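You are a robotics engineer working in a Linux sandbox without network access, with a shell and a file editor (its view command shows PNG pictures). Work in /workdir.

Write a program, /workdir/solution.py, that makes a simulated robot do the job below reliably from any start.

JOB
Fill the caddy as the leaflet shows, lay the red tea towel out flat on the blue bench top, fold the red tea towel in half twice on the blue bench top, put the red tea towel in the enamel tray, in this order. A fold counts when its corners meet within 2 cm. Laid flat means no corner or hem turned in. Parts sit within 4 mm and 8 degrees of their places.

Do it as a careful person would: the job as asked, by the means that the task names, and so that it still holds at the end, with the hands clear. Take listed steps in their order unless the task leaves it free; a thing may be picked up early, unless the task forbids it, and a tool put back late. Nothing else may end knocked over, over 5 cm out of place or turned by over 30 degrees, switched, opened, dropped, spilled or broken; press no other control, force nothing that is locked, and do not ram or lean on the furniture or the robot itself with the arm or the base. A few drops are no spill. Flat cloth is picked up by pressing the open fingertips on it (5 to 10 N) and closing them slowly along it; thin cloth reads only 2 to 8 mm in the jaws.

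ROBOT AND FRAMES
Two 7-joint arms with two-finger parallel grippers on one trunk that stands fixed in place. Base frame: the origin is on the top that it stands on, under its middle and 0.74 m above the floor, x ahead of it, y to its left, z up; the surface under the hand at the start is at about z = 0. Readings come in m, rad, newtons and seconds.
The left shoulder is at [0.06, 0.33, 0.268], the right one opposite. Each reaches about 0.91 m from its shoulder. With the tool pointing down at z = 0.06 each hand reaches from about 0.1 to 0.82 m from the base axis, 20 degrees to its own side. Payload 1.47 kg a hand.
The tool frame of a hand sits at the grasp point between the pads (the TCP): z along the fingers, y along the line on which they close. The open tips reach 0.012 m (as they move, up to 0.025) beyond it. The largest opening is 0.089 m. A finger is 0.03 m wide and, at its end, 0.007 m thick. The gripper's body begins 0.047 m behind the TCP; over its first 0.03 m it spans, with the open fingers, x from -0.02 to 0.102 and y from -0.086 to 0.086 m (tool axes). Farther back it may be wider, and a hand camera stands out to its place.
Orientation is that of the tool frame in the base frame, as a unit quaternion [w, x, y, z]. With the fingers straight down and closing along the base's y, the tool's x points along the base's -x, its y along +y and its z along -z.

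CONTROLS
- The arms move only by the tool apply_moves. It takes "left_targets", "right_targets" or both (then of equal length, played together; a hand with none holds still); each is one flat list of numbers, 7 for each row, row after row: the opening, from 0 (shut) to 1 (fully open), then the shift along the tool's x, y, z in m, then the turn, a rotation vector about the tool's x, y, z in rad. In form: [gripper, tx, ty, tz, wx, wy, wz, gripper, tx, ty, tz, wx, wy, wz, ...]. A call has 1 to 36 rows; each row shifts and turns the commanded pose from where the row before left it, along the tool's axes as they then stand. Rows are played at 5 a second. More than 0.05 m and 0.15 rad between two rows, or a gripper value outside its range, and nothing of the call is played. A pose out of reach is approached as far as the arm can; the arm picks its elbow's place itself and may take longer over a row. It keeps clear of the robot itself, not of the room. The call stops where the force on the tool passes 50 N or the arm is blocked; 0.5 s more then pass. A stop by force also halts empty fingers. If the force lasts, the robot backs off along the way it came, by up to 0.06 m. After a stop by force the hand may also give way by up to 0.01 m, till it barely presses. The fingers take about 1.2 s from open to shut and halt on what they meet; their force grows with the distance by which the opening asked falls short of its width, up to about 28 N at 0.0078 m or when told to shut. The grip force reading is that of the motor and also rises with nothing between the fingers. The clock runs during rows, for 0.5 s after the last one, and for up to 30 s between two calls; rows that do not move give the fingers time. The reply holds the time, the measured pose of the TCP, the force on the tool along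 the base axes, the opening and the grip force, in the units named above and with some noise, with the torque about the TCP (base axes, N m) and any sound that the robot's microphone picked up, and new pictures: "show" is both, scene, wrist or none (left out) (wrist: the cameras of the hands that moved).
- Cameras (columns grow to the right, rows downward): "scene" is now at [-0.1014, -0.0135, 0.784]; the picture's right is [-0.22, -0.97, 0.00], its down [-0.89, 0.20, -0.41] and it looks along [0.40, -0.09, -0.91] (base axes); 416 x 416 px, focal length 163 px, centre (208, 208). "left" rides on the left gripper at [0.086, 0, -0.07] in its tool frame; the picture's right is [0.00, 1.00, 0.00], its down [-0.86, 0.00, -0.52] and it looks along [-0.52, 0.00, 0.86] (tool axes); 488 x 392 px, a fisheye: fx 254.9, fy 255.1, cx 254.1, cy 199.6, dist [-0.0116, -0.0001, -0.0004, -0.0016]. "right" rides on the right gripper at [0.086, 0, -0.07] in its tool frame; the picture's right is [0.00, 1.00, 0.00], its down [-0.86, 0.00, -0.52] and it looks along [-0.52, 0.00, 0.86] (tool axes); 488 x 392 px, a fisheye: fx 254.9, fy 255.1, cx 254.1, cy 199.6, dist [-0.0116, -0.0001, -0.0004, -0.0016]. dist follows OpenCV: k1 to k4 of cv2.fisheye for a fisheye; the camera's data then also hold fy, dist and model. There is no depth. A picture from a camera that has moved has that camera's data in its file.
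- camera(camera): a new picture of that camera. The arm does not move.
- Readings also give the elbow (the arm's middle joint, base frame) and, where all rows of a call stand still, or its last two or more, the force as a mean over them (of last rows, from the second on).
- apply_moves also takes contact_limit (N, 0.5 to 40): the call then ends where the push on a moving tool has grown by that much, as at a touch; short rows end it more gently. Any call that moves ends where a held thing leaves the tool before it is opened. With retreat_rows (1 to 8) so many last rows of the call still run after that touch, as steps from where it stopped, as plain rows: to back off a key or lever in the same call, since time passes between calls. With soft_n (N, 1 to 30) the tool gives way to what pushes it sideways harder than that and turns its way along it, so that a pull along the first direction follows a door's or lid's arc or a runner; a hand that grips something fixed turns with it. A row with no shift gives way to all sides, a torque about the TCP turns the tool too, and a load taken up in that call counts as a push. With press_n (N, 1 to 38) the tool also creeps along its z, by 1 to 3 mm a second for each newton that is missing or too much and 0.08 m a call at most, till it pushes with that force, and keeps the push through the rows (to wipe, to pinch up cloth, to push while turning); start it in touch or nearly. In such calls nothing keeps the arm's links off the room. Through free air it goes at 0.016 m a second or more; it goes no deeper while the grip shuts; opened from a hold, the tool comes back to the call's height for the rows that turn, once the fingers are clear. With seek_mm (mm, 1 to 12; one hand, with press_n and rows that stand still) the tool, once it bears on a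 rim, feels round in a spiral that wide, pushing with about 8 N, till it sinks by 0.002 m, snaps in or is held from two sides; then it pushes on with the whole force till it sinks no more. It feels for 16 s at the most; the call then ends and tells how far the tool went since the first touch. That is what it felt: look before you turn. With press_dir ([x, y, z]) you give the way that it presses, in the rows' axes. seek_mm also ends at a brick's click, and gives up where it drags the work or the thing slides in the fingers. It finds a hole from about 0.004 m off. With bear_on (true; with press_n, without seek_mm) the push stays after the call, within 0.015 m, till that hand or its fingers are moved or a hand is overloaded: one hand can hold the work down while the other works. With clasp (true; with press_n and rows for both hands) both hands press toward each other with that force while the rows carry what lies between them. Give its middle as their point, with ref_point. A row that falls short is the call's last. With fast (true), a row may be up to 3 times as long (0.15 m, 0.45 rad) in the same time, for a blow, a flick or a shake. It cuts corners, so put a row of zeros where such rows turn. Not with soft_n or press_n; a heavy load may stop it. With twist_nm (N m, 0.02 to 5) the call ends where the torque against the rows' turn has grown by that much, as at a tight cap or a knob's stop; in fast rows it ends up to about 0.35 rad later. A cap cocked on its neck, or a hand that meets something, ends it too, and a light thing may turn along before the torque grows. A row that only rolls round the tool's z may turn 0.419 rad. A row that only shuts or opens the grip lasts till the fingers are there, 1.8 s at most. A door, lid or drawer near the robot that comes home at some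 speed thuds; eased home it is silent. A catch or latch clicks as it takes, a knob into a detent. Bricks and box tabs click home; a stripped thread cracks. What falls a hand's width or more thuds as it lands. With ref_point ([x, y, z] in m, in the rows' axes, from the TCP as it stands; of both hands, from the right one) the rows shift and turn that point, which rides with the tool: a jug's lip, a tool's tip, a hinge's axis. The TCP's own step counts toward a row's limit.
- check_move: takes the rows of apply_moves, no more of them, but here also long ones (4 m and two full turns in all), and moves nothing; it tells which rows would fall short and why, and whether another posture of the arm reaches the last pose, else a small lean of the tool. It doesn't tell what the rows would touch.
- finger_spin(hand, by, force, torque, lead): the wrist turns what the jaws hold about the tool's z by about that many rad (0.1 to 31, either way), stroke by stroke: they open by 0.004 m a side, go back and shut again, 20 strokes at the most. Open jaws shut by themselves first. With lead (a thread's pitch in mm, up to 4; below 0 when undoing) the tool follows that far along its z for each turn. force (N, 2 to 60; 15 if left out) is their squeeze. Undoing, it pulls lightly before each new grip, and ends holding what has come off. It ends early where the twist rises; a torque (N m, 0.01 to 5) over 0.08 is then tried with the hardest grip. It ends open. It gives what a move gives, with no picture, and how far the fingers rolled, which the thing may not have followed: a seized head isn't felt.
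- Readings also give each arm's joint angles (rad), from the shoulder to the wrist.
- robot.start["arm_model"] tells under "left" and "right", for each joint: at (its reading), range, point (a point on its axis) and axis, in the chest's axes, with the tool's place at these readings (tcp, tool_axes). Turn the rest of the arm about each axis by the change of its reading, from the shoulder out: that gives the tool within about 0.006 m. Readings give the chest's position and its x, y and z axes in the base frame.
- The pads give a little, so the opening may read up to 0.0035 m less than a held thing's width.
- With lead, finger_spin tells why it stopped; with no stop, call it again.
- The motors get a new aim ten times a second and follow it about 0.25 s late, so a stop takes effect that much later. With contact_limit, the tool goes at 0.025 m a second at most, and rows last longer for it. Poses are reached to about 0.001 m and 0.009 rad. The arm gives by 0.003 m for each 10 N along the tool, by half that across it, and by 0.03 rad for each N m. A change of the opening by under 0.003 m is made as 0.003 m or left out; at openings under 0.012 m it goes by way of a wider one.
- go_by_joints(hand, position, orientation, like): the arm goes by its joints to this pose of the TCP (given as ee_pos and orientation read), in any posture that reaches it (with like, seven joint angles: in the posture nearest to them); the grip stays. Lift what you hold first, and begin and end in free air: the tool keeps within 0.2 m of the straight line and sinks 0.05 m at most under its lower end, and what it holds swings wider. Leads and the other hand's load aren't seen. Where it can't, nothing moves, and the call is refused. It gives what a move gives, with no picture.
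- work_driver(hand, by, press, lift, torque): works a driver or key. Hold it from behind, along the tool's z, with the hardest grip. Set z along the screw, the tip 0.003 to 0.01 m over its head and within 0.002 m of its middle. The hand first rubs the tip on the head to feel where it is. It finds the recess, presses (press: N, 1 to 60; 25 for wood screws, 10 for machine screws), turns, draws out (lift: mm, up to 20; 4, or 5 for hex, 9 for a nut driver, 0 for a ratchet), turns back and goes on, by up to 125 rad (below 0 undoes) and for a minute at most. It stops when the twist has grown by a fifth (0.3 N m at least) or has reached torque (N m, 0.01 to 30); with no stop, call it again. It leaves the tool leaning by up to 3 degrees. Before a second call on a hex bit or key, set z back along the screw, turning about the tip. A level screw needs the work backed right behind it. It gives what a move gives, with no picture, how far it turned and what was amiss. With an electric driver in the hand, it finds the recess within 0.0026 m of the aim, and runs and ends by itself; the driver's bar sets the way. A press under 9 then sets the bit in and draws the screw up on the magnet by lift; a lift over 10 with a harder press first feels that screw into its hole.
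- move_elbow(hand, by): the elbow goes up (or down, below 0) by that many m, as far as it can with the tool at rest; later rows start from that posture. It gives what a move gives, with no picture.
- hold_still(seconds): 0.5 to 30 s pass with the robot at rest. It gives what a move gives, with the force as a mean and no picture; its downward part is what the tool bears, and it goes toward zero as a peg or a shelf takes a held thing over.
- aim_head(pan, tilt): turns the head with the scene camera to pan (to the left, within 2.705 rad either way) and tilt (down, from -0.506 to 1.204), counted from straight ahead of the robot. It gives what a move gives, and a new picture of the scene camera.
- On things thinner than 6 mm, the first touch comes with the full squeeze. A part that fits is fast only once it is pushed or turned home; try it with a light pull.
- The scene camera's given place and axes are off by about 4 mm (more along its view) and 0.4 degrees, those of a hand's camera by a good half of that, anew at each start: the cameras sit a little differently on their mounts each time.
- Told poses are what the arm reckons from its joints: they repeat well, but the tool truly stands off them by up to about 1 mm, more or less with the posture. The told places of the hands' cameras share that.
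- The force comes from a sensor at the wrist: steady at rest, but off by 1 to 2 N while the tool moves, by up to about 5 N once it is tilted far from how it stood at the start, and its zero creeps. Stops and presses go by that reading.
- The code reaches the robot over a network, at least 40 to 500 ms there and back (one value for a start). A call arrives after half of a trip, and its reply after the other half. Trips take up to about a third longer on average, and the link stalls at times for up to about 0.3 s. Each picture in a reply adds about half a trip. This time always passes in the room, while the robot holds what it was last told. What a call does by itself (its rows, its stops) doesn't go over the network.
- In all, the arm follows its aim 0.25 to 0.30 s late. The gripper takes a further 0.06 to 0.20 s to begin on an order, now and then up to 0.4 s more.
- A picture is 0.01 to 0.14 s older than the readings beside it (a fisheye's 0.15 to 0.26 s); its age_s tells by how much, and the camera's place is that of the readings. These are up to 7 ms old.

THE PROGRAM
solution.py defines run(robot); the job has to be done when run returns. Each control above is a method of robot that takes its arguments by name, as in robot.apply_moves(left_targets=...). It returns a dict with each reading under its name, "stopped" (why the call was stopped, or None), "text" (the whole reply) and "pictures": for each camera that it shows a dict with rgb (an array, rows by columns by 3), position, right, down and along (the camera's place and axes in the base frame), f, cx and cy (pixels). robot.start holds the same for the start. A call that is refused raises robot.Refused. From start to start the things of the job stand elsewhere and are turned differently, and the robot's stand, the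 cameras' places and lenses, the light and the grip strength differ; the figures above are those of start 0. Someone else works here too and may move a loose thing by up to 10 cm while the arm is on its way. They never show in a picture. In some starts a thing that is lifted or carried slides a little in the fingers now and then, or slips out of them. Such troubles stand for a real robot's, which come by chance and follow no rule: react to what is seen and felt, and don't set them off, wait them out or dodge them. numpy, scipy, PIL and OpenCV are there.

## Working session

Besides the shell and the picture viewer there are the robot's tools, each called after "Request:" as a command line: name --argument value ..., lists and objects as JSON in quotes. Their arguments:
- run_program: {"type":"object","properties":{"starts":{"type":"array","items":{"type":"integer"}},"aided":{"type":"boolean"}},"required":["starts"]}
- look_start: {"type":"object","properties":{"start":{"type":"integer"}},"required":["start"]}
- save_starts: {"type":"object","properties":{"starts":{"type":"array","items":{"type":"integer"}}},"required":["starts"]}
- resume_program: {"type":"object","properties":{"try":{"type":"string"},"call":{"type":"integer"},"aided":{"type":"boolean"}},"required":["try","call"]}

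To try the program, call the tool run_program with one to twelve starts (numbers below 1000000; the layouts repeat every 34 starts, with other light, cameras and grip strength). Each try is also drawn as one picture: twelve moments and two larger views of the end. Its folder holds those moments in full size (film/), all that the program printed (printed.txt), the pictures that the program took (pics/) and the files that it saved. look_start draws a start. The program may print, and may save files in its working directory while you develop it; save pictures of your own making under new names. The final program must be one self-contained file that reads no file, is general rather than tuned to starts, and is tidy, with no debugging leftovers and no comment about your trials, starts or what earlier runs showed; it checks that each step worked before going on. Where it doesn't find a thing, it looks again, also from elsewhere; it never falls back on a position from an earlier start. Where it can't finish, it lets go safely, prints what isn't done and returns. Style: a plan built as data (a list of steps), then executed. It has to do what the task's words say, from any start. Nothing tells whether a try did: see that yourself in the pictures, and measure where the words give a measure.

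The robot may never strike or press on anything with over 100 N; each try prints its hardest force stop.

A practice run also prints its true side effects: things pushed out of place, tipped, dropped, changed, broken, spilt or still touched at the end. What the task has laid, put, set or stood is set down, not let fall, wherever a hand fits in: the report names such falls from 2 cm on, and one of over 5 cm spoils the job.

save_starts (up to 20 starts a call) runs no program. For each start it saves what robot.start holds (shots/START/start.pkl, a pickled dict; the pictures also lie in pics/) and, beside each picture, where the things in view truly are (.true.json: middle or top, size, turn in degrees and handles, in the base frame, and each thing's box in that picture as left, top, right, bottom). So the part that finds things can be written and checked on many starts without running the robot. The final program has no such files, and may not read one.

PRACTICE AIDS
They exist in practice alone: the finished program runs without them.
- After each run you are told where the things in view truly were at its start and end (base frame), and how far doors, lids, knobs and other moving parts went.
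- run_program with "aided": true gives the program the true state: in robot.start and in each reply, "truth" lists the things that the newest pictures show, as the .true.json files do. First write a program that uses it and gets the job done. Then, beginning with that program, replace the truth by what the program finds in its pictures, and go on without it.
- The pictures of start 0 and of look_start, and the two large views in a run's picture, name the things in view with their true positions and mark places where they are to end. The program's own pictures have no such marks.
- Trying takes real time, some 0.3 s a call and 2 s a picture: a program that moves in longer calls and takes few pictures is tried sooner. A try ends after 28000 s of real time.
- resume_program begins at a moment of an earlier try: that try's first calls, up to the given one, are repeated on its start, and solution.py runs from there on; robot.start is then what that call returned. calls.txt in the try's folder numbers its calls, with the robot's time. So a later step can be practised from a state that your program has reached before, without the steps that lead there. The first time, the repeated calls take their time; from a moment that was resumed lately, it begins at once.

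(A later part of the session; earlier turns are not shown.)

View /tmp/o.png

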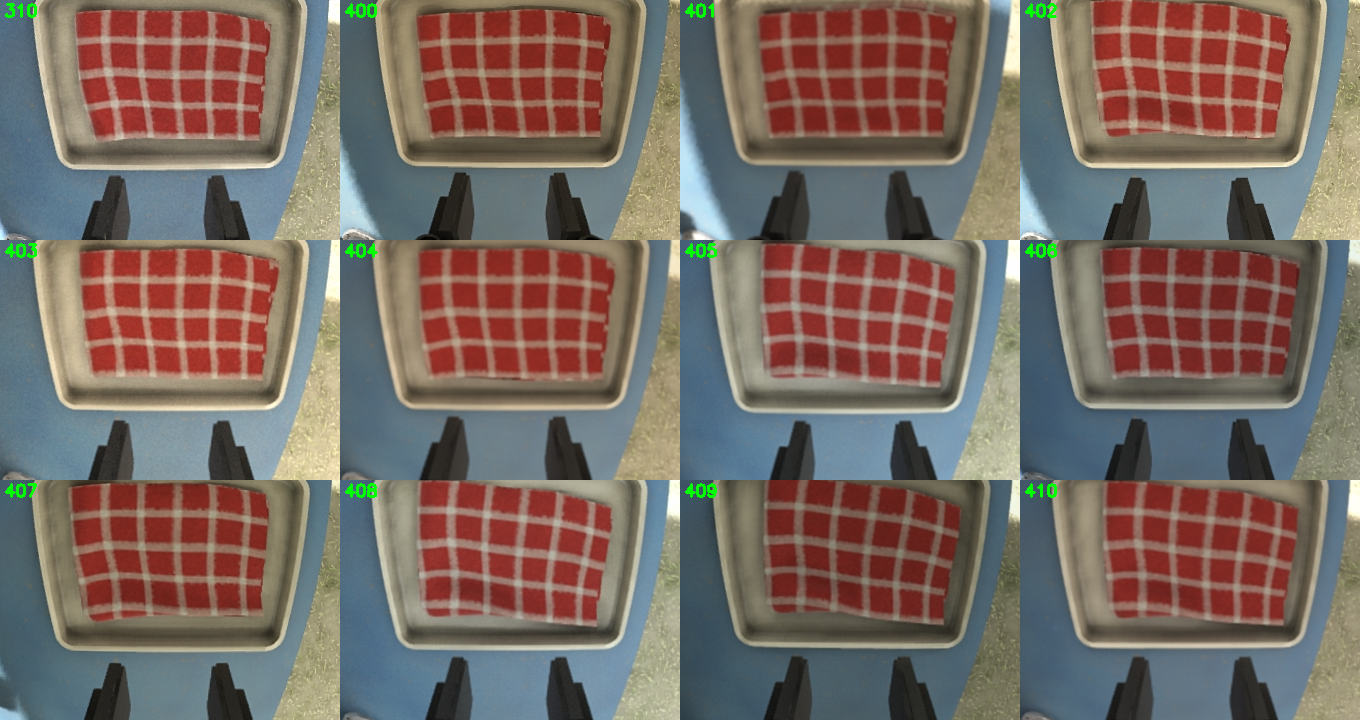

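```bash
cd /workdir; ls dev dev/src; wc -l dev/src/*.py; cat dev/src/45_fold.py
```

```text
dev:
base0.py
base1.py
build.sh
crop.py
cv.py
e2.py
ed.py
ends.py
evc.py
evs.py
exp_fold1.py
exp_fold1b.py
f1.py
f2.py
f3.py
f4.py
f5.py
f6.py
f7.py
f8.py
f9.py
final.py
final_v1.py
kin.py
known.py
lay.png
lib.py
m.py
m_left0.png
m_left1.png
m_left2.png
m_right0.png
m_right1.png
m_right2.png
m_scene0.png
m_scene1.png
m_scene2.png
mk.sh
mock.py
mockfill.py
mont.py
mounts.pkl
moved.py
old_45_fold.py
pv.py
rect.py
seq.py
show.sh
space.py
src
src_088
src_092
src_104
src_pinch
sum.py
surv.py
t1.py
t2.py
t3.py
t4.py
tab.py
tab.txt
tab2.py
tagpics.py
tipeval.py
tipeval2.py
tl.sh
truth.pkl
v.png
v2.png
x.sh

dev/src:
10_core.py
20_view.py
30_caddy.py
35_fill.py
40_cloth.py
45_fold.py
90_main.py
97_exp.py
98_known.py
99_debug.py
  344 dev/src/10_core.py
  132 dev/src/20_view.py
  144 dev/src/30_caddy.py
  321 dev/src/35_fill.py
  129 dev/src/40_cloth.py
  395 dev/src/45_fold.py
   51 dev/src/90_main.py
   46 dev/src/97_exp.py
    2 dev/src/98_known.py
   99 dev/src/99_debug.py
 1663 total


# ---------------------------------------------------------------- working the towel

CAMERA = vec(0.086, 0, -0.07)       # where a hand's camera rides, in the tool frame
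PARKED = Pose(vec(0.33, 0.5, 0.2), down(0))
INWARD = {LEFT: rad(-90), RIGHT: rad(90)}
SCOOPING = {LEFT: (24, 25), RIGHT: (31, 0)}     # lean and tilt; the left hand reaches the bench's edge only so
STRIP_SIZE = vec(0.155, 0.457)
SPREAD = dict(width=0.085, force=5, step=0.011)     # open fingertips slide folded layers as one
FLAT, FOLDED_ONCE, FOLDED_TWICE = ((0.22, 0.3), (0.42, 0.55)), ((0.145, 0.43), (0.185, 0.5)), ((0.145, 0.21), (0.205, 0.26))


def by_tip(tip, axes, width=None):
    """The pose that puts the middle between the fingertips at a point."""
    return Pose(tip - tip_reach(width or 0) * axes[:, 2], axes, width)


def by_finger(tip, axes, width, side):
    """The pose that puts the lowest corner of the finger on one side level with a point."""
    dip = 0.015 * abs(axes[2, 0]) * axes[:, 2]
    return by_tip(tip - dip - axes[:, 1] * np.sign(axes[:2, 1] @ side) * max(width, 0.004) / 2, axes, width)


class Folding:
    """Lays the towel flat, folds it and puts it in the tray. It is always measured with the right hand's camera."""

    def __init__(self, rig, filling):
        self.rig, self.filling = rig, filling
        self.tray = self.edge = self.cloth = self.overhanging = None

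    # -- looking

    def park(self):
        if length(self.rig.pose(LEFT).point - PARKED.point) > 0.01:
            self.rig.travel(LEFT, PARKED)

    def look(self, point, height, yaw=0.0):
        """A view from a height with a point in its middle, and the left hand out of the way."""
        self.park()
        self.lift(RIGHT, vec(max(point[0], 0.42), point[1], 0.2))
        self.rig.travel(RIGHT, Pose(vec(point + 0.26 * height * ray(yaw), height) - down(yaw) @ CAMERA, down(yaw)))
        return self.rig.look(RIGHT)

    def lift(self, hand, point):
        """Take a low right hand to a point, rising only there: close to its base, its elbow would go too far back."""
        here = self.rig.pose(hand)
        if hand == RIGHT and here.point[2] < 0.11:
            self.rig.move({hand: [Pose(vec(point[:2], z), here.axes) for z in (0.09, point[2])]})

    def see_tray(self):
        self.tray = find_tray([self.look(vec(0.38, 0.05), 0.4, rad(90))])
        self.tray = find_tray([self.look(self.tray.centre, 0.3, rad(90))])
        log("TRAY", error_tray(self.tray))

    def see(self, centre, height=0.38, yaw=0.0):
        """Measure the towel, from further places while a part of it is out of sight."""
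        views = [self.look(centre, height, yaw)]
        self.cloth = Cloth(views)
        for side in (1, -1):
            if not self.cloth.whole:
                views.append(self.look(vec(0.4, centre[1] + 0.1 * side), 0.38, side * rad(90)))
                self.cloth = Cloth(views)
        note(self.cloth)
        return self.cloth

    def obstacles(self):
        """The tray's walls and the things at the caddy's end of the bench, as balls."""
        walls = [at_height(at_height(self.tray.sides().reshape(-1, 2), z), radius) for z, radius in ((0.01, 0), (TRAY_TOP - TRAY_LIP, TRAY_LIP))]
        return np.vstack([self.filling.obstacles(), *walls])

    def berth(self, wish, margin):
        """The box nearest to a wished one that keeps a margin from all other things, or as much of it as can be."""
        balls = self.obstacles()
        things = np.vstack([balls[balls[:, 2] < 0.02], *(vec(arm.base, 0, 0.055) for arm in self.rig.arms.values())])
        shifts = grid(np.arange(-0.02, 0.001, 0.004), np.arange(-0.06, 0.061, 0.001)).reshape(-1, 2)
        rooms = (wish.outside(things[:, :2] - shifts[:, None]) - things[:, 3]).min(1)
        best = np.argmax(4 * np.minimum(rooms, margin) - np.linalg.norm(shifts, axis=1))
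        log("BERTH", wish.centre + shifts[best], "room %.3f" % rooms[best])
        return wish._replace(centre=wish.centre + shifts[best])

    # -- what the hands do

    def fingertips(self, paths, width=0.0):
        """Paths of (point, yaw) as poses just over the cloth; a hand leans over its fingers' flat side to reach far."""
        poses = {}
        for hand, path in paths.items():
            home, side = self.rig.arms[hand].base - path[0][0], across(ray(path[0][1]))
            lean = np.clip((length(home) - 0.68) / 0.15, 0, 0.35)
            poses[hand] = [self.aside(by_tip(vec(point, 0.008), down(yaw, lean, side * np.sign(side @ home)), width))[0]
                           for point, yaw in path]
        return poses

    def aside(self, *poses):
        """Poses of a hand, moved along the bench as little as it takes to be clear of the other things."""
        balls = self.obstacles()
        for shift in sorted(np.arange(-0.024, 0.025, 0.003), key=abs):
            moved = [pose._replace(point=pose.point + (0, shift, 0)) for pose in poses]
            if all(clearance(pose, balls) > 0.005 for pose in moved):
                if abs(shift) > 0.001: log("ASIDE %.3f" % shift, poses[0].point)
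                return moved
        raise NoRoom("there is no room for a hand at the towel")

    def come_down(self, paths):
        """Bring hands from above to the starts of their paths, with the arms posed to follow these."""
        for hand in sorted(paths, reverse=True):
            first, last = paths[hand][0], paths[hand][-1]
            way = [Pose(vec(first.point[:2], 0.12), first.axes), *paths[hand], raised(last, 0.03)]
            self.lift(hand, way[0].point)
            self.rig.travel(hand, way[0], self.rig.arms[hand].best_swing(way))
        self.rig.move({hand: [raised(path[0], 0.04)] for hand, path in paths.items()}, step=0.03)
        if self.rig.move({hand: [raised(path[0], 0.004)] for hand, path in paths.items()}, step=0.005, contact_limit=8):
            raise Failed("something is in the way of a hand")
        self.rig.move({hand: path[:1] for hand, path in paths.items()})
        return paths

    def draw(self, paths, force=5.5, step=0.006):
        """Press the fingertips on the cloth and draw it along; the force is on top of what they read in the air."""
        force += np.clip(max(self.rig.read(hand, "ft_force")[2] for hand in paths), 0, 3)
        self.rig.move({hand: path[1:] for hand, path in paths.items()}, step=step, turn=0.06, rest=5, press_n=force)
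        self.rig.rise(paths, 0.06)

    def slide(self, boxes, holds, width=0.0, **options):
        """Draw the whole towel from box to box; holds gives each hand's (point, yaw) in the box's frame."""
        paths = {hand: [(box.at(point), box.angle + yaw) for box in boxes] for hand, (point, yaw) in holds.items()}
        self.draw(self.come_down(self.fingertips(paths, width)), **options)

    def holding(self, hand, ahead, point, lean, tilt=0):
        """Tool axes for an edge across the way ahead. The hand's top leans that way by some degrees, as far as
        the arm's reach allows, and tilts outward along the edge."""
        yaw = heading(ahead) + INWARD[hand]
        limits = (vec(0.235, 0.735) - length(point - 0.37 * rad(tilt) * ray(yaw) - self.rig.arms[hand].base)) / 0.3
        return leaning(np.clip(rad(lean), *limits), ahead) @ down(yaw, -rad(tilt))

    def scoop(self, points, ahead, depth):
        """Pass a finger of each hand under an edge that hangs over the bench's, turn it up and shut the jaws."""
        rig, paths = self.rig, {}
        for hand, point in points.items():
            inmost, (lean, tilt) = max(0.007 - depth, self.edge + 0.005 - point[0]), SCOOPING[hand]
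            holding = partial(self.holding, hand, ahead, point - depth * ahead, tilt=tilt)
            low = max(0.005 - 0.088 * abs(holding(lean)[2, 1]), -0.034)     # the other finger stays over the cloth
            way = [(0.012, 0.03, lean - 8), (0.01, -0.012, lean - 3), (0.002, low, lean), (inmost + 0.005, low, lean),
                   (inmost, 0.75 * low, lean), (inmost, 0.35 * low, lean), (inmost - 0.002, 0.001, lean), (-depth, 0.007, lean)]
            widths = [0.088] * len(way) + [*np.linspace(0.085, 0.014, 9), 0, 0]
            way += [(-depth, 0.007, angle) for angle in np.linspace(lean, lean - 5, 11)]
            paths[hand] = self.aside(*(by_finger(vec(point + out * ahead, z), holding(angle), width, ahead)
                                       for (out, z, angle), width in zip(way, widths)))
            rig.travel(hand, Pose(vec(point - 0.04 * ahead, 0.13), self.holding(hand, ahead, point, 0, tilt)))
        rig.move({hand: path[:4] for hand, path in paths.items()}, step=0.02)
        if rig.move({hand: path[4:8] for hand, path in paths.items()}, step=0.003, contact_limit=12):
            self.edge += 0.003
            rig.shift(points, vec(0.01 * ahead, 0.01))
            raise Failed("a finger has met the bench's edge")
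        rig.play({hand: path[8:] for hand, path in paths.items()})
        self.check_grip(points)

    def check_grip(self, hands):
        log("GRIP", [self.rig.read(hand, "gripper_width") for hand in hands])
        if not all(map(self.rig.holds, hands)):
            raise Failed("the towel is not in the jaws")

    def station(self, hand, ahead, point, *stance):
        return self.aside(by_tip(vec(point, stance[0]), self.holding(hand, ahead, point, *stance[1:]), 0.0))[0]

    def carry(self, ahead, ways, step=0.02):
        """Take held edges through stations, and feel that they are still held."""
        self.rig.move({hand: [self.station(hand, ahead, *station) for station in way] for hand, way in ways.items()},
                      step=step, turn=0.1)
        self.check_grip(ways)

    def unhand(self, hands, outward, width):
        """Open the jaws slowly, following the edge as it drops, and lift the hands off."""
        poses = {hand: self.rig.pose(hand) for hand in hands}
        self.rig.play({hand: [Pose(pose.point + vec(outward * w / 4, 0), pose.axes, w)
                              for w in (0, 0, *np.linspace(0.013, width, 4), width)] for hand, pose in poses.items()})
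        self.rig.rise(hands, poses[RIGHT].point[2] + 0.04, step=0.014)

    def check_size(self, bounds, trouble):
        """Fail unless the sides of the towel's box, the shorter one first, are within bounds."""
        size = np.sort(self.cloth.box.size)
        if (size < bounds[0]).any() or (size > bounds[1]).any():
            raise Failed(f"{trouble}: it covers {size[0]:.3f} by {size[1]:.3f} m")

    # -- laying it flat

    def open_flap(self, flap):
        """Draw a turned-in corner out, across the nearer side first, while the other hand pins the cloth behind it."""
        rig, box, (depth, corner, outward) = self.rig, self.cloth.opened(), flap
        local = turned(outward, -box.angle)
        insets = np.array([(0.045, 0.008), (0.02, 0.012)])[:, ::1 if abs(local[1]) > abs(local[0]) else -1]
        way = [corner - (2 * depth - 0.031) * outward, *(corner - turned(insets * np.sign(local), box.angle))]
        hand, other = (LEFT, RIGHT) if outward[1] > 0 else (RIGHT, LEFT)
        pin = box.nearest(corner - max(0.39, 2 * depth + 0.15) * outward, inset=0.04)
        home = rig.arms[other].base - pin
        pin += max(0, length(home) - 0.74) * unit(home)
        yaw = heading(across(outward) * np.sign(-outward[1]))
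        log("FLAP depth %.3f" % depth, way[0], outward)
        paths = self.come_down(self.fingertips({hand: [(point, yaw) for point in way], other: [(pin, yaw)]}))
        rig.shift([other], 0, rest=4, press_n=8, bear_on=True)
        self.draw({hand: paths[hand]}, force=4.5, step=0.012)
        rig.rise([other], 0.08)

    def turn_out_hem(self, hand):
        """Push a leaning finger against the hem on a hand's side, in case it is turned in, and lift it over."""
        rig, box, other = self.rig, self.cloth.box, RIGHT if hand == LEFT else LEFT
        outward = -ray(box.angle + INWARD[hand])
        hem, axes = self.cloth.hem(box.at((-0.11, 0)), outward, 0.03), down(box.angle, rad(35), -outward)
        way = [(-0.055, 0.012), (-0.055, 0.0035), (0.004, 0.004), (0.009, 0.02), (0.014, 0.038), (0.035, 0.045)]
        path = self.aside(*(by_finger(vec(hem + out * outward, z), axes, 0.088, -outward) for out, z in way))
        self.come_down({hand: path, **self.fingertips({other: [(hem - 0.37 * outward, box.angle)]})})
        rig.shift([other], 0, rest=4, press_n=8, bear_on=True)
        rig.move({hand: path[1:]}, step=0.004)
        rig.rise(HANDS, 0.09)

    def square_up(self, goal):
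        """Draw two corners to their places: those of a side that falls short, or else the one farthest off and its opposite."""
        now, inward = self.cloth.corners, goal.corners(0.03) - goal.corners()
        sides = {pair: length(now[pair[0]] - now[pair[1]]) for pair in ((FAR_LEFT, FAR_RIGHT), (NEAR_LEFT, NEAR_RIGHT))}
        pair = min(sides, key=sides.get)
        if sides[pair] > TOWEL_SIZE[1] - 0.04:
            pair = (NEAR_LEFT, FAR_RIGHT) if np.linalg.norm(now - goal.corners(), axis=1).argmax() % 2 else (FAR_LEFT, NEAR_RIGHT)
        log("SQUARE", pair)
        paths = {hand: [(points[corner] + inward[corner], goal.angle + INWARD[hand]) for points in (now, goal.corners())]
                 for hand, corner in zip(HANDS, pair)}
        self.draw(self.come_down(self.fingertips(paths)))

    def lay_flat(self):
        """Slide the towel to a free place, open its turned-in corners and draw it square."""
        self.see_tray()
        y = self.tray.centre[1] - 0.22
        self.edge = self.edge or find_bench_edge([self.look(vec(0.53, y), 0.25, rad(90))], y)
        log("EDGE %.4f" % self.edge)
        goal = self.berth(Box(vec(self.edge - 0.186, self.tray.centre[1] - 0.35), 0.0, TOWEL_SIZE), 0.012)
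        squared, hands = False, cycle(HANDS)
        for attempt in range(14):
            cloth = self.see(goal.centre)
            self.check_size(FLAT, "the towel cannot be opened")
            box = cloth.opened()
            flaps = [flap for flap in map(cloth.flap, (NEAR_RIGHT, NEAR_LEFT, FAR_RIGHT, FAR_LEFT))
                     if flap.depth > (0.026 if squared else 0.045)]
            errors = np.linalg.norm(cloth.corners - goal.corners(), axis=1)
            log("FLAPS", np.array([cloth.flap(k).depth for k in range(4)]), errors, "dent %.4f" % -cloth.box.outside(cloth.outline).min())
            narrow, squared = squared and attempt > 4 and cloth.box.size[1] < TOWEL_SIZE[1], False
            if np.linalg.norm(box.corners() - goal.corners(), axis=1).max() > (0.05 if attempt else 0.008):
                self.slide([box, goal], {LEFT: ((-0.105, 0.11), rad(-25)), RIGHT: ((0.105, -0.165), rad(-25))})
            elif flaps:
                for flap in flaps:
                    self.open_flap(flap)
            elif narrow:
                with suppress(NoRoom):
                    self.turn_out_hem(next(hands))
            elif errors.max() > 0.011:
                self.square_up(goal)
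                squared = True
            else:
                return
        raise Failed("the towel does not lie flat")

    # -- folding it

    def far_corners(self):
        """Where the flat towel's far corners are; over the bench's edge they droop, so go by the near ones."""
        return {hand: vec(self.cloth.corner(near)[0] + 0.312, self.cloth.corner(far)[1])
                for hand, near, far in ((LEFT, NEAR_LEFT, FAR_LEFT), (RIGHT, NEAR_RIGHT, FAR_RIGHT))}

    def bring_hem_to_edge(self):
        """Draw the flat towel by its leading corners till its far hem hangs a little over the bench's edge."""
        for _ in range(4):
            far = self.far_corners()
            short = {hand: self.edge + 0.018 - far[hand][0] for hand in HANDS}
            log("SHORT", np.round([1000 * v for v in short.values()]))
            if all(-0.006 < way < 0.004 for way in short.values()):
                return
            paths = {hand: [(far[hand] + (out - (0.05 if way > -0.003 else 0.26), 0) + 0.03 * ray(INWARD[hand]), INWARD[hand])
                            for out in (0, way + 0.002 * np.sign(way))] for hand, way in short.items()}
            self.draw(self.come_down(self.fingertips(paths)))
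            self.see(vec(self.edge - 0.14, self.cloth.box.centre[1]))
        raise Failed("the towel's hem does not hang over the bench's edge")

    def fold_lengthwise(self):
        """Scoop up the two far corners and carry them over to the near ones, with the hem taut between the hands."""
        self.bring_hem_to_edge()
        box, far = self.cloth.box, self.far_corners()
        near = {LEFT: self.cloth.corner(NEAR_LEFT), RIGHT: self.cloth.corner(NEAR_RIGHT)}
        ahead, left = ray(box.angle), across(ray(box.angle))
        inset = {LEFT: -0.033 * left, RIGHT: 0.024 * left}
        held = {LEFT: 0.033 * ahead + 0.005 * left, RIGHT: 0.033 * ahead - 0.003 * left}       # the cloth that unrolls from the jaws
        tilt = {LEFT: 22, RIGHT: 18}

        def arc(hands, *stations):
            ends = {hand: np.array([far[hand] - 0.021 * ahead, near[hand] + held[hand]]) + inset[hand] for hand in hands}
            self.carry(ahead, {hand: [((1 - share, share) @ ends[hand], z, lean,
                                       np.interp(share, (0, 0.24), (SCOOPING[hand][1], tilt[hand])))
                                      for share, z, lean in stations] for hand in hands})

        self.scoop({hand: far[hand] + inset[hand] for hand in HANDS}, ahead, 0.021)
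        peek('scooped')
        try:
            arc(HANDS, (0.01, 0.022, 20), (0.07, 0.044, 15), (0.24, 0.08, 8), (0.47, 0.118, 0), (0.58, 0.122, 0), (0.77, 0.093, -3))
        except Failed:
            if any(map(self.rig.holds, HANDS)):
                arc(list(filter(self.rig.holds, HANDS)), (0.45, 0.09, 0), (0.2, 0.06, 0), (0.08, 0.025, 0))
            raise
        for hand in HANDS:
            corner = corner_below(self.rig.look(hand), near[hand], -ahead - 0.6 * unit(inset[hand]))
            if length(corner - near[hand]) > 0.012:     # the lower layer has been dragged
                near[hand] = corner
        arc(HANDS, (0.9, 0.056, -8), (0.975, 0.03, -12), (1, 0.016, -12))
        peek('landed')
        self.unhand(HANDS, -ahead, 0.05)
        self.see(box.centre - 0.03 * ahead)
        self.check_size(FOLDED_ONCE, "the towel is not folded in half")

    def hang_over_edge(self):
        """Slide the folded towel till its far end hangs over the bench's edge as wished; that end droops, so go by the other."""
        goal = self.overhanging
        for slack in (0.004, 0.004, 0.006, 0.008):
            box = self.see(goal.centre, 0.32, rad(90)).box
            out = self.cloth.end(-1)[0] - (goal.centre[0] - goal.size[0] / 2)
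            log("OUT %.3f" % out, "far %.3f" % (self.cloth.end(1)[0] - self.edge), "%.1f" % np.degrees(box.angle))
            if abs(out) < slack and abs(box.angle) < rad(8):
                return
            if self.tray.outside(self.cloth.outline).min() < 0:
                break
            self.slide([box, Box(box.centre - (out + 0.002 * np.sign(out), 0), 0.0, box.size)],
                       {RIGHT: ((box.size[0] / 2 - 0.12, 0), INWARD[RIGHT])}, **SPREAD)
        raise Failed("the towel's end does not hang over the bench's edge")

    def turn_strip(self):
        """Turn the folded strip a quarter turn, so that one end hangs a little over the bench's far edge."""
        box = self.cloth.box
        start = vec(self.edge - 0.262, box.centre[1])
        end = vec(self.edge + 0.026 - STRIP_SIZE[1] / 2, min(self.tray.centre[1] - 0.22, -0.14))
        self.overhanging = Box(end, 0.0, STRIP_SIZE[::-1])
        way = [self.berth(Box(start + (end - start) * share, rad(angle), STRIP_SIZE), 0.012)
               for angle, share in ((10, 0), (20, 0), (45, (0.1, 0.1)), (70, (0.6, 0.55)))]
        self.slide([box, *way, Box(end, rad(90), STRIP_SIZE)],
                   {LEFT: ((0, 0.15), INWARD[LEFT]), RIGHT: ((0, -0.15), INWARD[RIGHT])}, **SPREAD)
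        self.hang_over_edge()

    def fold_across(self):
        """Scoop up the end that hangs over the edge, draw the strip out and carry that end over to the other one.

        The hand leans well forward as it rises, or the corner that it does not hold would stay turned back.
        """
        box, corners = self.cloth.box, self.cloth.corners
        ahead, left = ray(box.angle), across(ray(box.angle))

        def arc(corner, *stations):
            self.carry(ahead, {RIGHT: [(corner + out * ahead + (0.052 + aside) * left, z, lean) for out, aside, z, lean in stations]})

        self.check_size(FOLDED_ONCE, "the first fold has not held")
        far = self.cloth.hem(self.cloth.end(-1) + 0.4 * ahead, -left, 0.05) + 0.051 * ahead
        self.scoop({RIGHT: far + 0.052 * left}, ahead, 0.024)
        pull = 0.718 - far[0]
        arc(far, (-0.015, 0, 0.023, 20), (0.022, 0, 0.035, -10), (pull, 0, 0.06, -55))
        near = corners[NEAR_RIGHT] + (pull + 0.045) * ahead - 0.015 * left
        arc(near, (0.31, 0, 0.13, -55), (0.22, 0.025, 0.15, -45), (0.145, 0.035, 0.11, -32))
        near = corner_below(self.rig.look(RIGHT), near, -ahead - left)
        arc(near, (0.075, 0.03, 0.052, -25), (0.042, 0.006, 0.025, -20), (0.028, -0.008, 0.016, -20), (0.023, -0.008, 0.016, -20))
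        self.unhand([RIGHT], -ahead, 0.05)
        self.see(near + 0.115 * ahead + 0.08 * left, 0.28, rad(90))
        self.check_size(FOLDED_TWICE, "the towel is not folded twice")

    # -- into the tray

    def turn_stack(self):
        """Turn the folded towel half round, so that its four hems hang a little over the bench's far edge."""
        box = self.cloth.box
        middle = vec(self.edge - 0.19, min(self.tray.centre[1] - 0.28, -0.19))
        size = vec(length(self.cloth.end(1) - self.cloth.end(-1)), box.size[1])
        self.overhanging = Box(vec(self.edge + 0.026 - size[0] / 2, middle[1]), 0.0, size)
        way = [Box(centre, angle, size) for centre, angle in (
            (middle, box.angle), (middle, rad(90)), (middle, rad(180)), (self.overhanging.centre + (0.005, 0), rad(180)))]
        self.slide([box, *way], {RIGHT: ((0, 0), rad(-90))}, **SPREAD)
        self.hang_over_edge()

    def put_in_tray(self):
        """Scoop up all four hems, lift the towel and lay it out along the tray's floor."""
        box = self.cloth.box
        self.check_size(FOLDED_TWICE, "the second fold has not held")
        self.see_tray()
        ahead, side = ray(box.angle), box.size[1] / 2 - 0.07
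        start = self.cloth.end(1) + side * across(ahead)
        self.scoop({RIGHT: start}, ahead, 0.035)
        self.carry(ahead, {RIGHT: [(start - back * ahead, z, lean) for back, z, lean in (
            (0.032, 0.03, 30), (0.055, 0.11, 15), (0.12, 0.2, 0), (0.19, 0.26, 0))]})
        self.carry(ray(self.tray.angle), {RIGHT: [(self.tray.at((x, side)), z, lean) for x, z, lean in (
            (-0.13, 0.26, 0), (-0.115, 0.205, 0), (-0.055, 0.163, 5), (0.022, 0.097, 15), (0.065, 0.045, 25), (0.078, 0.022, 25))]}, step=0.016)
        self.unhand([RIGHT], ray(self.tray.angle), 0.04)
        self.see(self.tray.centre, 0.3, rad(90))
        log("RIM %.4f" % self.tray.outside(self.cloth.outline).max())
        self.check_size(FOLDED_TWICE, "the towel has not stayed folded")
        if self.tray.outside(self.cloth.outline).max() > 0.005:
            raise Failed("the towel hangs over the tray's rim")
```

```bash
cd /workdir; python3 dev/f9.py 112; grep -n "BELOW" runs/112_start*/log.txt | head -80
```

```text
 112:310 f1   2  -2,  1  -2 | f2 e   7  -1 top   6  -2 low   2   2 | end e   8  -4 top   5  -1 low   2   1 | gap  12  12 | 162 469, 232 176, 236 174
 112:400 f1  -2  -2,  2   0 | f2 e   8   2 top   5  -2 low   2  -3 | end e  10  -2 top   4  -2 low   1  -3 | gap  13  14 | 159 470, 239 170, 240 167
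 112:401 f1 -14  -4, -6  -2 | f2 e  10  -2 top   8   2 low   3 -21 | end e  11  -4 top   9   1 low   1 -24 | gap  22  24 | 163 479, 236 162, 242 172
 112:402 f1   6   2, -5   3 | f2 e   3  -6 top   3   1 low  -3   6 | end e   6  -8 top   1   2 low  -4   7 | gap  10  15 | 169 480, 241 172, 240 182
 112:403 f1   3   2,  2  -2 | f2 e   8   6 top   8  -4 low  -2   3 | end e   8   2 top   7  -3 low  -4   3 | gap  13  15 | 160 471, 234 171, 238 167
 112:404 f1 -15  -7, -2  -4 | f2 e   6  -8 top  10  -2 low   7 -15 | end e   8 -10 top  10  -2 low   2 -15 | gap  23  24 | 161 478, 237 173, 242 172
 112:405 f1   7   1,  0   3 | f2 e   0  -5 top   3  -2 low  -1   6 | end e   2  -6 top   0  -2 low  -1   6 | gap   9  11 | 164 474, 243 173, 248 170
 112:406 f1   0   3, -4   3 | f2 e   2   4 top   3   3 low  -3   0 | end e   4   2 top   1   2 low  -4  -1 | gap   8   9 | 166 478, 235 176, 240 170
 112:407 f1   5   1,  6   1 | f2 e  -2  -1 top   4  -7 low  -1   5 | end e   2  -2 top   4  -8 low  -5   5 | gap   8  11 | 163 484, 242 173, 240 183
 112:408 f1   7   0,  2   3 | f2 e   4  -6 top   4  -6 low  -1   7 | end e   2  -8 top   2  -5 low  -1   8 | gap  15  15 | 163 473, 246 173, 242 184
 112:409 f1   8   2,  1   3 | f2 e  -2  -3 top   3  -4 low  -2   8 | end e  -0  -6 top   1  -3 low  -3   7 | gap   9  12 | 167 488, 246 172, 244 182
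 112:410 f1   6   2,  0   3 | f2 e  -2  -3 top   2  -3 low  -3   5 | end e  -0  -3 top   0  -2 low  -1   4 | gap   7   7 | 168 480, 246 170, 242 184
    mean f1   1  -0, -0   1 | f2 e   3  -2 top   5  -2 low  -0   0 | end e   5  -4 top   4  -2 low  -1  -0 | gap  13  14 | 164 477, 240 172, 241 176
     std f1   8   3,  3   3 | f2 e   4   4 top   2   3 low   3   9 | end e   4   4 top   3   3 low   2   9 | gap   5   5 |   3   6,   5   3,   3   6
runs/112_start310/log.txt:313:BELOW [ 0.303 -0.086] [ 0.305 -0.089]
runs/112_start310/log.txt:316:BELOW [ 0.302 -0.545] [ 0.301 -0.544]
runs/112_start310/log.txt:375:BELOW [ 0.309  -0.2647] [ 0.315 -0.262]
runs/112_start400/log.txt:292:BELOW [ 0.3069 -0.0892] [ 0.308 -0.094]
runs/112_start400/log.txt:295:BELOW [ 0.3061 -0.5462] [ 0.309 -0.546]
runs/112_start400/log.txt:354:BELOW [ 0.311 -0.269] [ 0.318 -0.264]
runs/112_start401/log.txt:317:BELOW [ 0.306 -0.081] [ 0.319 -0.077]
runs/112_start401/log.txt:320:BELOW [ 0.303 -0.536] [ 0.307 -0.53 ]
runs/112_start401/log.txt:376:BELOW [ 0.3054 -0.2677] [ 0.312 -0.269]
runs/112_start402/log.txt:328:BELOW [ 0.308 -0.083] [ 0.306 -0.085]
runs/112_start402/log.txt:331:BELOW [ 0.306 -0.537] [ 0.316 -0.536]
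runs/112_start402/log.txt:399:BELOW [ 0.3115 -0.2672] [ 0.323 -0.265]
runs/112_start403/log.txt:311:BELOW [ 0.305 -0.084] [ 0.304 -0.084]
runs/112_start403/log.txt:314:BELOW [ 0.303 -0.542] [ 0.304 -0.54 ]
runs/112_start403/log.txt:370:BELOW [ 0.309 -0.265] [ 0.314 -0.258]
runs/112_start404/log.txt:349:BELOW [ 0.3039 -0.0802] [ 0.316 -0.082]
runs/112_start404/log.txt:352:BELOW [ 0.3041 -0.5382] [ 0.308 -0.533]
runs/112_start404/log.txt:408:BELOW [ 0.3115 -0.2613] [ 0.316 -0.263]
runs/112_start405/log.txt:296:BELOW [0.3099 0.0158] [0.31  0.013]
runs/112_start405/log.txt:299:BELOW [ 0.3092 -0.4412] [ 0.313 -0.439]
runs/112_start405/log.txt:358:BELOW [ 0.3115 -0.2292] [ 0.322 -0.224]
runs/112_start406/log.txt:297:BELOW [ 0.3059 -0.0842] [ 0.305 -0.089]
runs/112_start406/log.txt:300:BELOW [ 0.3042 -0.5421] [ 0.311 -0.542]
runs/112_start406/log.txt:359:BELOW [ 0.3076 -0.2618] [ 0.315 -0.263]
runs/112_start407/log.txt:324:BELOW [ 0.255 -0.029] [ 0.256 -0.025]
runs/112_start407/log.txt:327:BELOW [ 0.254 -0.484] [ 0.256 -0.481]
runs/112_start407/log.txt:395:BELOW [ 0.311  -0.2267] [ 0.35  -0.229]
runs/112_start408/log.txt:357:BELOW [ 0.308  -0.0839] [ 0.313 -0.085]
runs/112_start408/log.txt:360:BELOW [ 0.3068 -0.5367] [ 0.313 -0.538]
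runs/112_start408/log.txt:416:BELOW [ 0.3095 -0.2618] [ 0.323 -0.268]
runs/112_start409/log.txt:347:BELOW [ 0.3071 -0.0249] [ 0.304 -0.028]
runs/112_start409/log.txt:350:BELOW [ 0.3048 -0.4797] [ 0.31  -0.478]
runs/112_start409/log.txt:409:BELOW [ 0.3101 -0.2276] [ 0.322 -0.235]
runs/112_start410/log.txt:309:BELOW [ 0.308 -0.079] [ 0.314 -0.083]
runs/112_start410/log.txt:312:BELOW [ 0.305 -0.535] [ 0.311 -0.536]
runs/112_start410/log.txt:382:BELOW [ 0.3116 -0.2683] [ 0.338 -0.268]
```

```bash
cd /workdir; cat dev/src/40_cloth.py; cat dev/src/99_debug.py; cat dev/src/90_main.py
```

```text
# ---------------------------------------------------------------- seeing the towel and the tray

TOWEL_SIZE = vec(0.31, 0.45)
TRAY_SIZE, TRAY_TOP, TRAY_LIP = vec(0.3, 0.225), 0.03, 0.004
ENAMEL = Colour((-0.05, -0.04, 0.3), (0.06, 0.06, 0.8))
FAR_LEFT, NEAR_LEFT, NEAR_RIGHT, FAR_RIGHT = range(4)
SIGNS = np.array([(1, 1), (-1, 1), (-1, -1), (1, -1)])
FOLD_HEIGHT = 0.01      # how high the bulge of a loose fold stands over the cloth
Flap = namedtuple("Flap", "depth corner outward")


class Box(namedtuple("Box", "centre angle size")):
    """A rectangle on the bench."""

    def at(self, local):
        return self.centre + turned(local, self.angle)

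    def corners(self, inset=0.0):
        return self.at(SIGNS * (self.size / 2 - inset))

    def sides(self, count=40):
        return np.linspace(self.corners(), np.roll(self.corners(), -1, 0), count, axis=1)

    def nearest(self, point, inset):
        return self.at(np.clip(turned(point - self.centre, -self.angle), inset - self.size / 2, self.size / 2 - inset))

    def outside(self, points):
        """How far points lie outside the rectangle; below 0 within."""
        return (np.abs(turned(points - self.centre, -self.angle)) - self.size / 2).max(-1)


def disc(radius, step):
    return cv2.getStructuringElement(cv2.MORPH_ELLIPSE, (2 * round(radius / step) + 1,) * 2)


class Cloth:
    """The towel's outline in some views, the box that its straight sides lie on, and its outermost corners."""

    def __init__(self, views, z=0.003):
        plan = Plan(views, lambda view: view.tone[..., 0].copy(), ((0.05, 0.68), (-0.75, 0.32)), z, step=0.001)
        red = cv2.morphologyEx(np.uint8(plan.value > 0.45), cv2.MORPH_CLOSE, disc(0.009, plan.step))
        _, labels, sizes, _ = cv2.connectedComponentsWithStats(red)
        if sizes[1:, 4].max(initial=0) * plan.step ** 2 < 0.01:
            raise Failed("the towel is not in sight")
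        red = np.uint8(labels == 1 + sizes[1:, 4].argmax())
        mask = red | cv2.dilate(red, np.ones((17, 17))) & (plan.value > 0.02) & (plan.seen > 0.5)
        columns, rows = max(cv2.findContours(mask, cv2.RETR_EXTERNAL, cv2.CHAIN_APPROX_NONE)[0], key=len)[:, 0].T
        self.outline = plan.places[rows, columns]
        eye = views[0].eye
        self.raised_outline = self.outline + (eye[:2] - self.outline) * FOLD_HEIGHT / eye[2]
        self.whole = cv2.erode(plan.seen, disc(0.002, plan.step))[rows, columns].min() > 0.5
        self.box = max(map(self.box_at, rad(np.arange(-45, 45, 0.5))), key=lambda box: np.exp(
            -np.abs(box.outside(self.outline)) / 0.004).sum())
        self.corners = self.outermost(turned(SIGNS, self.box.angle))

    def outermost(self, directions):
        return self.outline[(self.outline @ np.transpose(directions)).argmax(0)]

    def corner(self, index):
        """A corner that lies flat, measured on the two hems beside it."""
        inward = turned(self.corners[index] - self.outline, -self.box.angle) * SIGNS[index]
        beside = (np.abs(inward[:, ::-1] - 0.018) < 0.013) & (inward < 0.015)
        offset = [np.median(inward[hem, axis]) if hem.any() else 0 for axis, hem in enumerate(beside.T)]
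        return self.corners[index] - turned(offset * SIGNS[index], self.box.angle)

    def hem(self, start, way, width):
        """Where a band of some width, going one way from a point on the towel, crosses its outline."""
        out, aside = turned(self.outline - start, -heading(way)).T
        crossing = out[(np.abs(aside) < width / 2) & (out > 0)]
        if not len(crossing):
            raise Failed("the towel is out of shape")
        return start + way * np.median(crossing)

    def end(self, sign):
        """The middle of the towel's far (1) or near (-1) end."""
        return self.hem(self.box.centre, sign * ray(self.box.angle), 0.08)

    def box_at(self, angle):
        low, high = np.percentile(turned(self.outline, -angle), (1, 99), axis=0)
        return Box(turned((low + high) / 2, angle), angle, high - low)

    def opened(self):
        """The box that the towel would cover if it were opened where it lies; a diagonal of full length tells it best."""
        diagonals = self.corners[:2] - self.corners[2:]
        index = np.linalg.norm(diagonals, axis=1).argmax()
        if length(diagonals[index]) < length(TOWEL_SIZE) - 0.02:
            return self.box._replace(size=TOWEL_SIZE)
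        return Box(self.corners[index] - diagonals[index] / 2,
                   wrap(heading(diagonals[index]) - heading(SIGNS[index] * TOWEL_SIZE)), TOWEL_SIZE)

    def flap(self, index):
        """A corner that is turned in, mirrored over the fold that cuts it off the outline."""
        corner, angle = self.opened().corners()[index], self.opened().angle
        for _ in range(3):
            gaps = np.linalg.norm(self.outline - corner, axis=1)
            if gaps.min() < 0.07:       # a small flap is measured against the hems beside it
                near = self.outline[gaps < 3.2 * gaps.min() + 0.02]
                corner = turned((turned(near, -angle) * SIGNS[index]).max(0) * SIGNS[index], angle)
        normals = turned(SIGNS[index] * ray(rad(np.arange(10, 81))).reshape(2, -1).T, angle)
        depths = ((corner - self.raised_outline) @ normals.T).min(0)
        return Flap(depths.max(), corner, normals[depths.argmax()])


def corner_below(view, expected, outward):
    """Where a corner of the lower layer lies, seen past the edge that a hand holds."""
    corner = Cloth([view]).outermost(outward)
    log("BELOW", expected, corner); note()
    return corner if length(corner - expected) < 0.05 else expected


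def find_tray(views):
    plan = Plan(views, lambda view: view.like(ENAMEL), ((0.1, 0.7), (-0.3, 0.4)), TRAY_TOP - 0.003)
    pose, score = plan.match(lambda local: (np.abs(local) < TRAY_SIZE / 2 + TRAY_LIP).all(-1), TRAY_SIZE,
                             rad(np.arange(-30, 31)))
    log("TRAY score %.2f" % score)
    if score < 0.3:
        raise Failed("the tray is not in sight")
    return Box(pose[:2], pose[2], TRAY_SIZE)


def find_bench_edge(views, y):
    """The x at which the bench top ends, ahead of the robot and about this y."""
    plan = Plan(views, lambda view: view.tone[..., 0] - view.tone[..., 1], ((0.45, 0.7), (y - 0.1, y + 0.1)), 0, step=0.001)
    blue = ((plan.value < -0.25) & (plan.seen > 0.5)).mean(1) > 0.15
    if not blue.any() or plan.seen[np.flatnonzero(blue)[-1] + 1:][:5].sum() == 0:
        raise Failed("the edge of the bench is not in sight")
    return plan.places[blue, 0, 0].max()


# ======== development only
import pickle, traceback, time
np.set_printoptions(precision=4, suppress=True, linewidth=200)
LOG = open('log.txt', 'w', buffering=1)
def log(*a): print(*a, file=LOG)
TRUTH = {}
SHOTS = []
class Spy:
    def __init__(s, robot):
        s.r = robot; s.start = robot.start; s.Refused = robot.Refused; s.n = 0; s.last = robot.start
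        TRUTH.update({t['name']: t for t in robot.start.get('truth', [])})
    def __getattr__(s, name):
        def call(**kw):
            try: r = getattr(s.r, name)(**kw)
            except s.Refused as e:
                log('  >> REFUSED', name, e); raise
            s.n += 1
            TRUTH.update({t['name']: t for t in r.get('truth', [])})
            if name == 'camera':
                SHOTS.append(dict(mount=RIG[0].mount.get(kw['camera']) if RIG[0] else None, n=s.n, cam=kw['camera'], truth=dict(TRUTH), seen=[t['name'] for t in r.get('truth', [])], tag=TAG[0],
                                  state={k: v for k, v in s.last.items() if k.startswith(('left_', 'right_'))}))
                log('  #%d pic %d %s' % (s.n, len(SHOTS) - 1, kw['camera']))
                pickle.dump(SHOTS, open('shots.pkl', 'wb'))
            else:
                s.last = r
                for l in r['text'].split('\n'):
                    if not l.startswith(('left_', 'right_', 'clock', 'chest', 'head', 'left joints', 'right joints', 'hardest', 'stops so')): log('  >>', l)
                for h in HANDS:
                    if kw.get('hand') == h or h + '_targets' in kw:
                        log('  #%d' % s.n, name[:5], h[0], r[h + '_ee_pos'], 'F', r[h + '_ft_force'], 'w', r[h + '_gripper_width'], r[h + '_finger_force'], 't', r['clock'], 'elb', np.round(r[h + '_elbow'], 2))
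            return r
        return call
TAG = ['']
def error(part, found):
    t = TRUTH.get(part.name)
    if not t or found is None: return ''
    return 'err %s tilt %s' % (np.round(1000 * (found.foot + found.axis * part.kind.height / 2 - t['centre']), 1), t.get('tilt'))
def dev_fill(rig):
    rig.travel(LEFT, Pose(vec(0.35, 0.25, 0.3), down(0)))
    f = Filling(rig)
    for part in LEAFLET: f.put(part)
    return f

def dev_topple(rig, which):
    rig.travel(LEFT, Pose(vec(0.35, 0.25, 0.3), down(0)))
    f = Filling(rig)
    for i, part in enumerate(LEAFLET):
        if i in which:
            f.survey()
            point = f.loose[part].foot + part.kind.grip_z * UP
            g = f.roomiest(part, [(Pose(point, down(yaw, rad(22)), 0.06), 0.001 * abs(yaw - 2 * np.sin(100 * point[0]))) for yaw in rad(np.arange(-150, 121, 15))])
            f.take(part, g)
            d = vec(ray(yaw_of(g.axes)), 0); R = spin(np.cross(d, UP) * rad(42))
            foot = f.loose[part].foot + 0.014 * UP + 0.03 * d
            rig.shift([RIGHT], 0.014 * UP)
            rig.move({RIGHT: [Pose(foot + R @ (part.kind.grip_z * UP), R @ g.axes)]})
            rig.shift([RIGHT], 0, width=0.07); rig.rise([RIGHT], 0.2); rig.robot.hold_still(seconds=2)
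            f.loose = {}; log("TOPPLED", part.name, -d)
        f.put(part)

RIG = [None]
def tcorn(): return np.array(TRUTH['red tea towel']['own_corners'])
def note(cloth=None, tag=''):
    if 'red tea towel' not in TRUTH: return
    t = TRUTH['red tea towel']; c = tcorn(); d = lambda i, j: int(1000 * length(c[i] - c[j]))
    log("TOWEL", TAG[0], tag, (1000 * c).round().astype(int).tolist(), 'open', t.get('lies_open'), 'top', t['top_z'], 'gaps 01 %d 32 %d | 03 %d 12 %d 02 %d 13 %d' % (d(0, 1), d(3, 2), d(0, 3), d(1, 2), d(0, 2), d(1, 3)))
    if cloth is not None:
        log("  SEEN", cloth.whole, cloth.box.centre, '%.1f' % np.degrees(cloth.box.angle), cloth.box.size, (1000 * cloth.corners).round().astype(int).tolist())
def error_tray(box):
    t = TRUTH.get('enamel tray')
    return (box.centre, box.angle) if not t else ((1000 * (box.centre - t['centre'][:2])).round(1), np.degrees(box.angle))
def peek(tag, default=None):
    RIG[0].look(RIGHT); note(None, tag)
    if default is not None:
        c = tcorn(); log("  GUESS", default); return (c[0, :2] + c[1, :2]) / 2
def dev_known(rig):
    """a Filling as it is after its job, from pictures"""
    RIG[0] = rig; f = Filling(rig)
    f.views = f.look_round(LOOKOUTS[0]); f.sheet = find_sheet(f.views)
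    k = TRUTH['sauce caddy']; f.caddy = vec(k['centre'][:2], rad((k['yaw'] % 180) - 90)); f.placed = list(LEAFLET)
    return f
def dev_towel(rig, f, steps=('lay_flat', 'fold_lengthwise', 'turn_strip', 'fold_across', 'turn_stack', 'put_in_tray'), w=None):
    RIG[0] = rig; w = w or Folding(rig, f)
    for step in steps:
        TAG[0] = step; log("STEP", step, 'call', rig.robot.n); getattr(w, step)()
    return w
def dev_resume(rig, see=None):
    """a Folding as it was in the resumed run"""
    RIG[0] = rig; f = Filling.__new__(Filling); f.rig = rig; w = Folding(rig, f)
    if 'enamel tray' not in TRUTH or 'sauce caddy' not in TRUTH: rig.robot.camera(camera='scene'); SHOTS.clear()
    here = vec((TRUTH.get('enamel tray') or TRUTH['towel tray'])[ 'centre' if 'enamel tray' in TRUTH else 'top'][:2], TRUTH['sauce caddy']['centre'][:2])
    key, mount, w.edge, yaw = min(KNOWN, key=lambda k: length(here - k[0]))
    rig.mount[RIGHT] = np.array(mount); w.tray = Box(here[:2], rad((yaw + 45) % 90 - 45), TRAY_SIZE)
    k = TRUTH['sauce caddy']; ring = Box(here[2:], rad(k['yaw']), np.array(k['size'][:2])).sides().reshape(-1, 2)
    f.obstacles = lambda *a, **k: at_height(at_height(ring, 0), 0.004)
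    log("RESUME", here, w.edge, w.tray.angle); note()
    return w


# ---------------------------------------------------------------- the job

Step = namedtuple("Step", "goal action before_retry", defaults=[None])


def plan(rig):
    """The job's steps. Each one checks its own result; one that may be tried again tells what must come first."""
    filling = Filling(rig)
    folding = Folding(rig, filling)
    return [
        Step("take the left hand out of the way", folding.park),
        *(Step(f"put the {part.name} in the caddy", partial(filling.put, part)) for part in LEAFLET),
        Step("lay the towel out flat", folding.lay_flat, folding.park),
        Step("fold the towel in half", folding.fold_lengthwise, folding.lay_flat),
        Step("turn the folded towel to the bench's edge", folding.turn_strip),
        Step("fold the towel in half again", folding.fold_across, folding.hang_over_edge),
        Step("turn the towel's hems to the bench's edge", folding.turn_stack),
        Step("put the towel in the tray", folding.put_in_tray, folding.hang_over_edge),
    ]


def execute(rig, step):
    for retries in (2, 1, 0):
        try:
            TAG[0] = step.goal; log("STEP", step.goal, "call", rig.robot.n)
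            return step.action()
        except Failed as failure:
            if not (retries and step.before_retry):
                raise
            print(f"Trying again to {step.goal}: {failure}.")
            log("RETRY", failure)
            rig.let_go(HANDS)
            step.before_retry()


def run(robot):
    rig = Rig(robot)
    RIG[0] = rig
    steps = plan(rig)
    for index, step in enumerate(steps):
        try:
            execute(rig, step)
        except (Failed, robot.Refused) as failure:
            log("FAILED", traceback.format_exc())
            with suppress(Failed, robot.Refused):
                rig.let_go(HANDS)
            print(f"Stopped: {failure}. Not done: {'; '.join(rest.goal for rest in steps[index:])}.")
            return
    print("The caddy is filled, and the towel lies folded in the tray.")
```

```bash
cd /workdir; for s in 401 404 403; do echo == $s; grep -n -A45 "STEP fold_length" runs/112_start$s/log.txt | cut -c1-220 | head -60; done
```

```text
== 401
== 404
== 403
```

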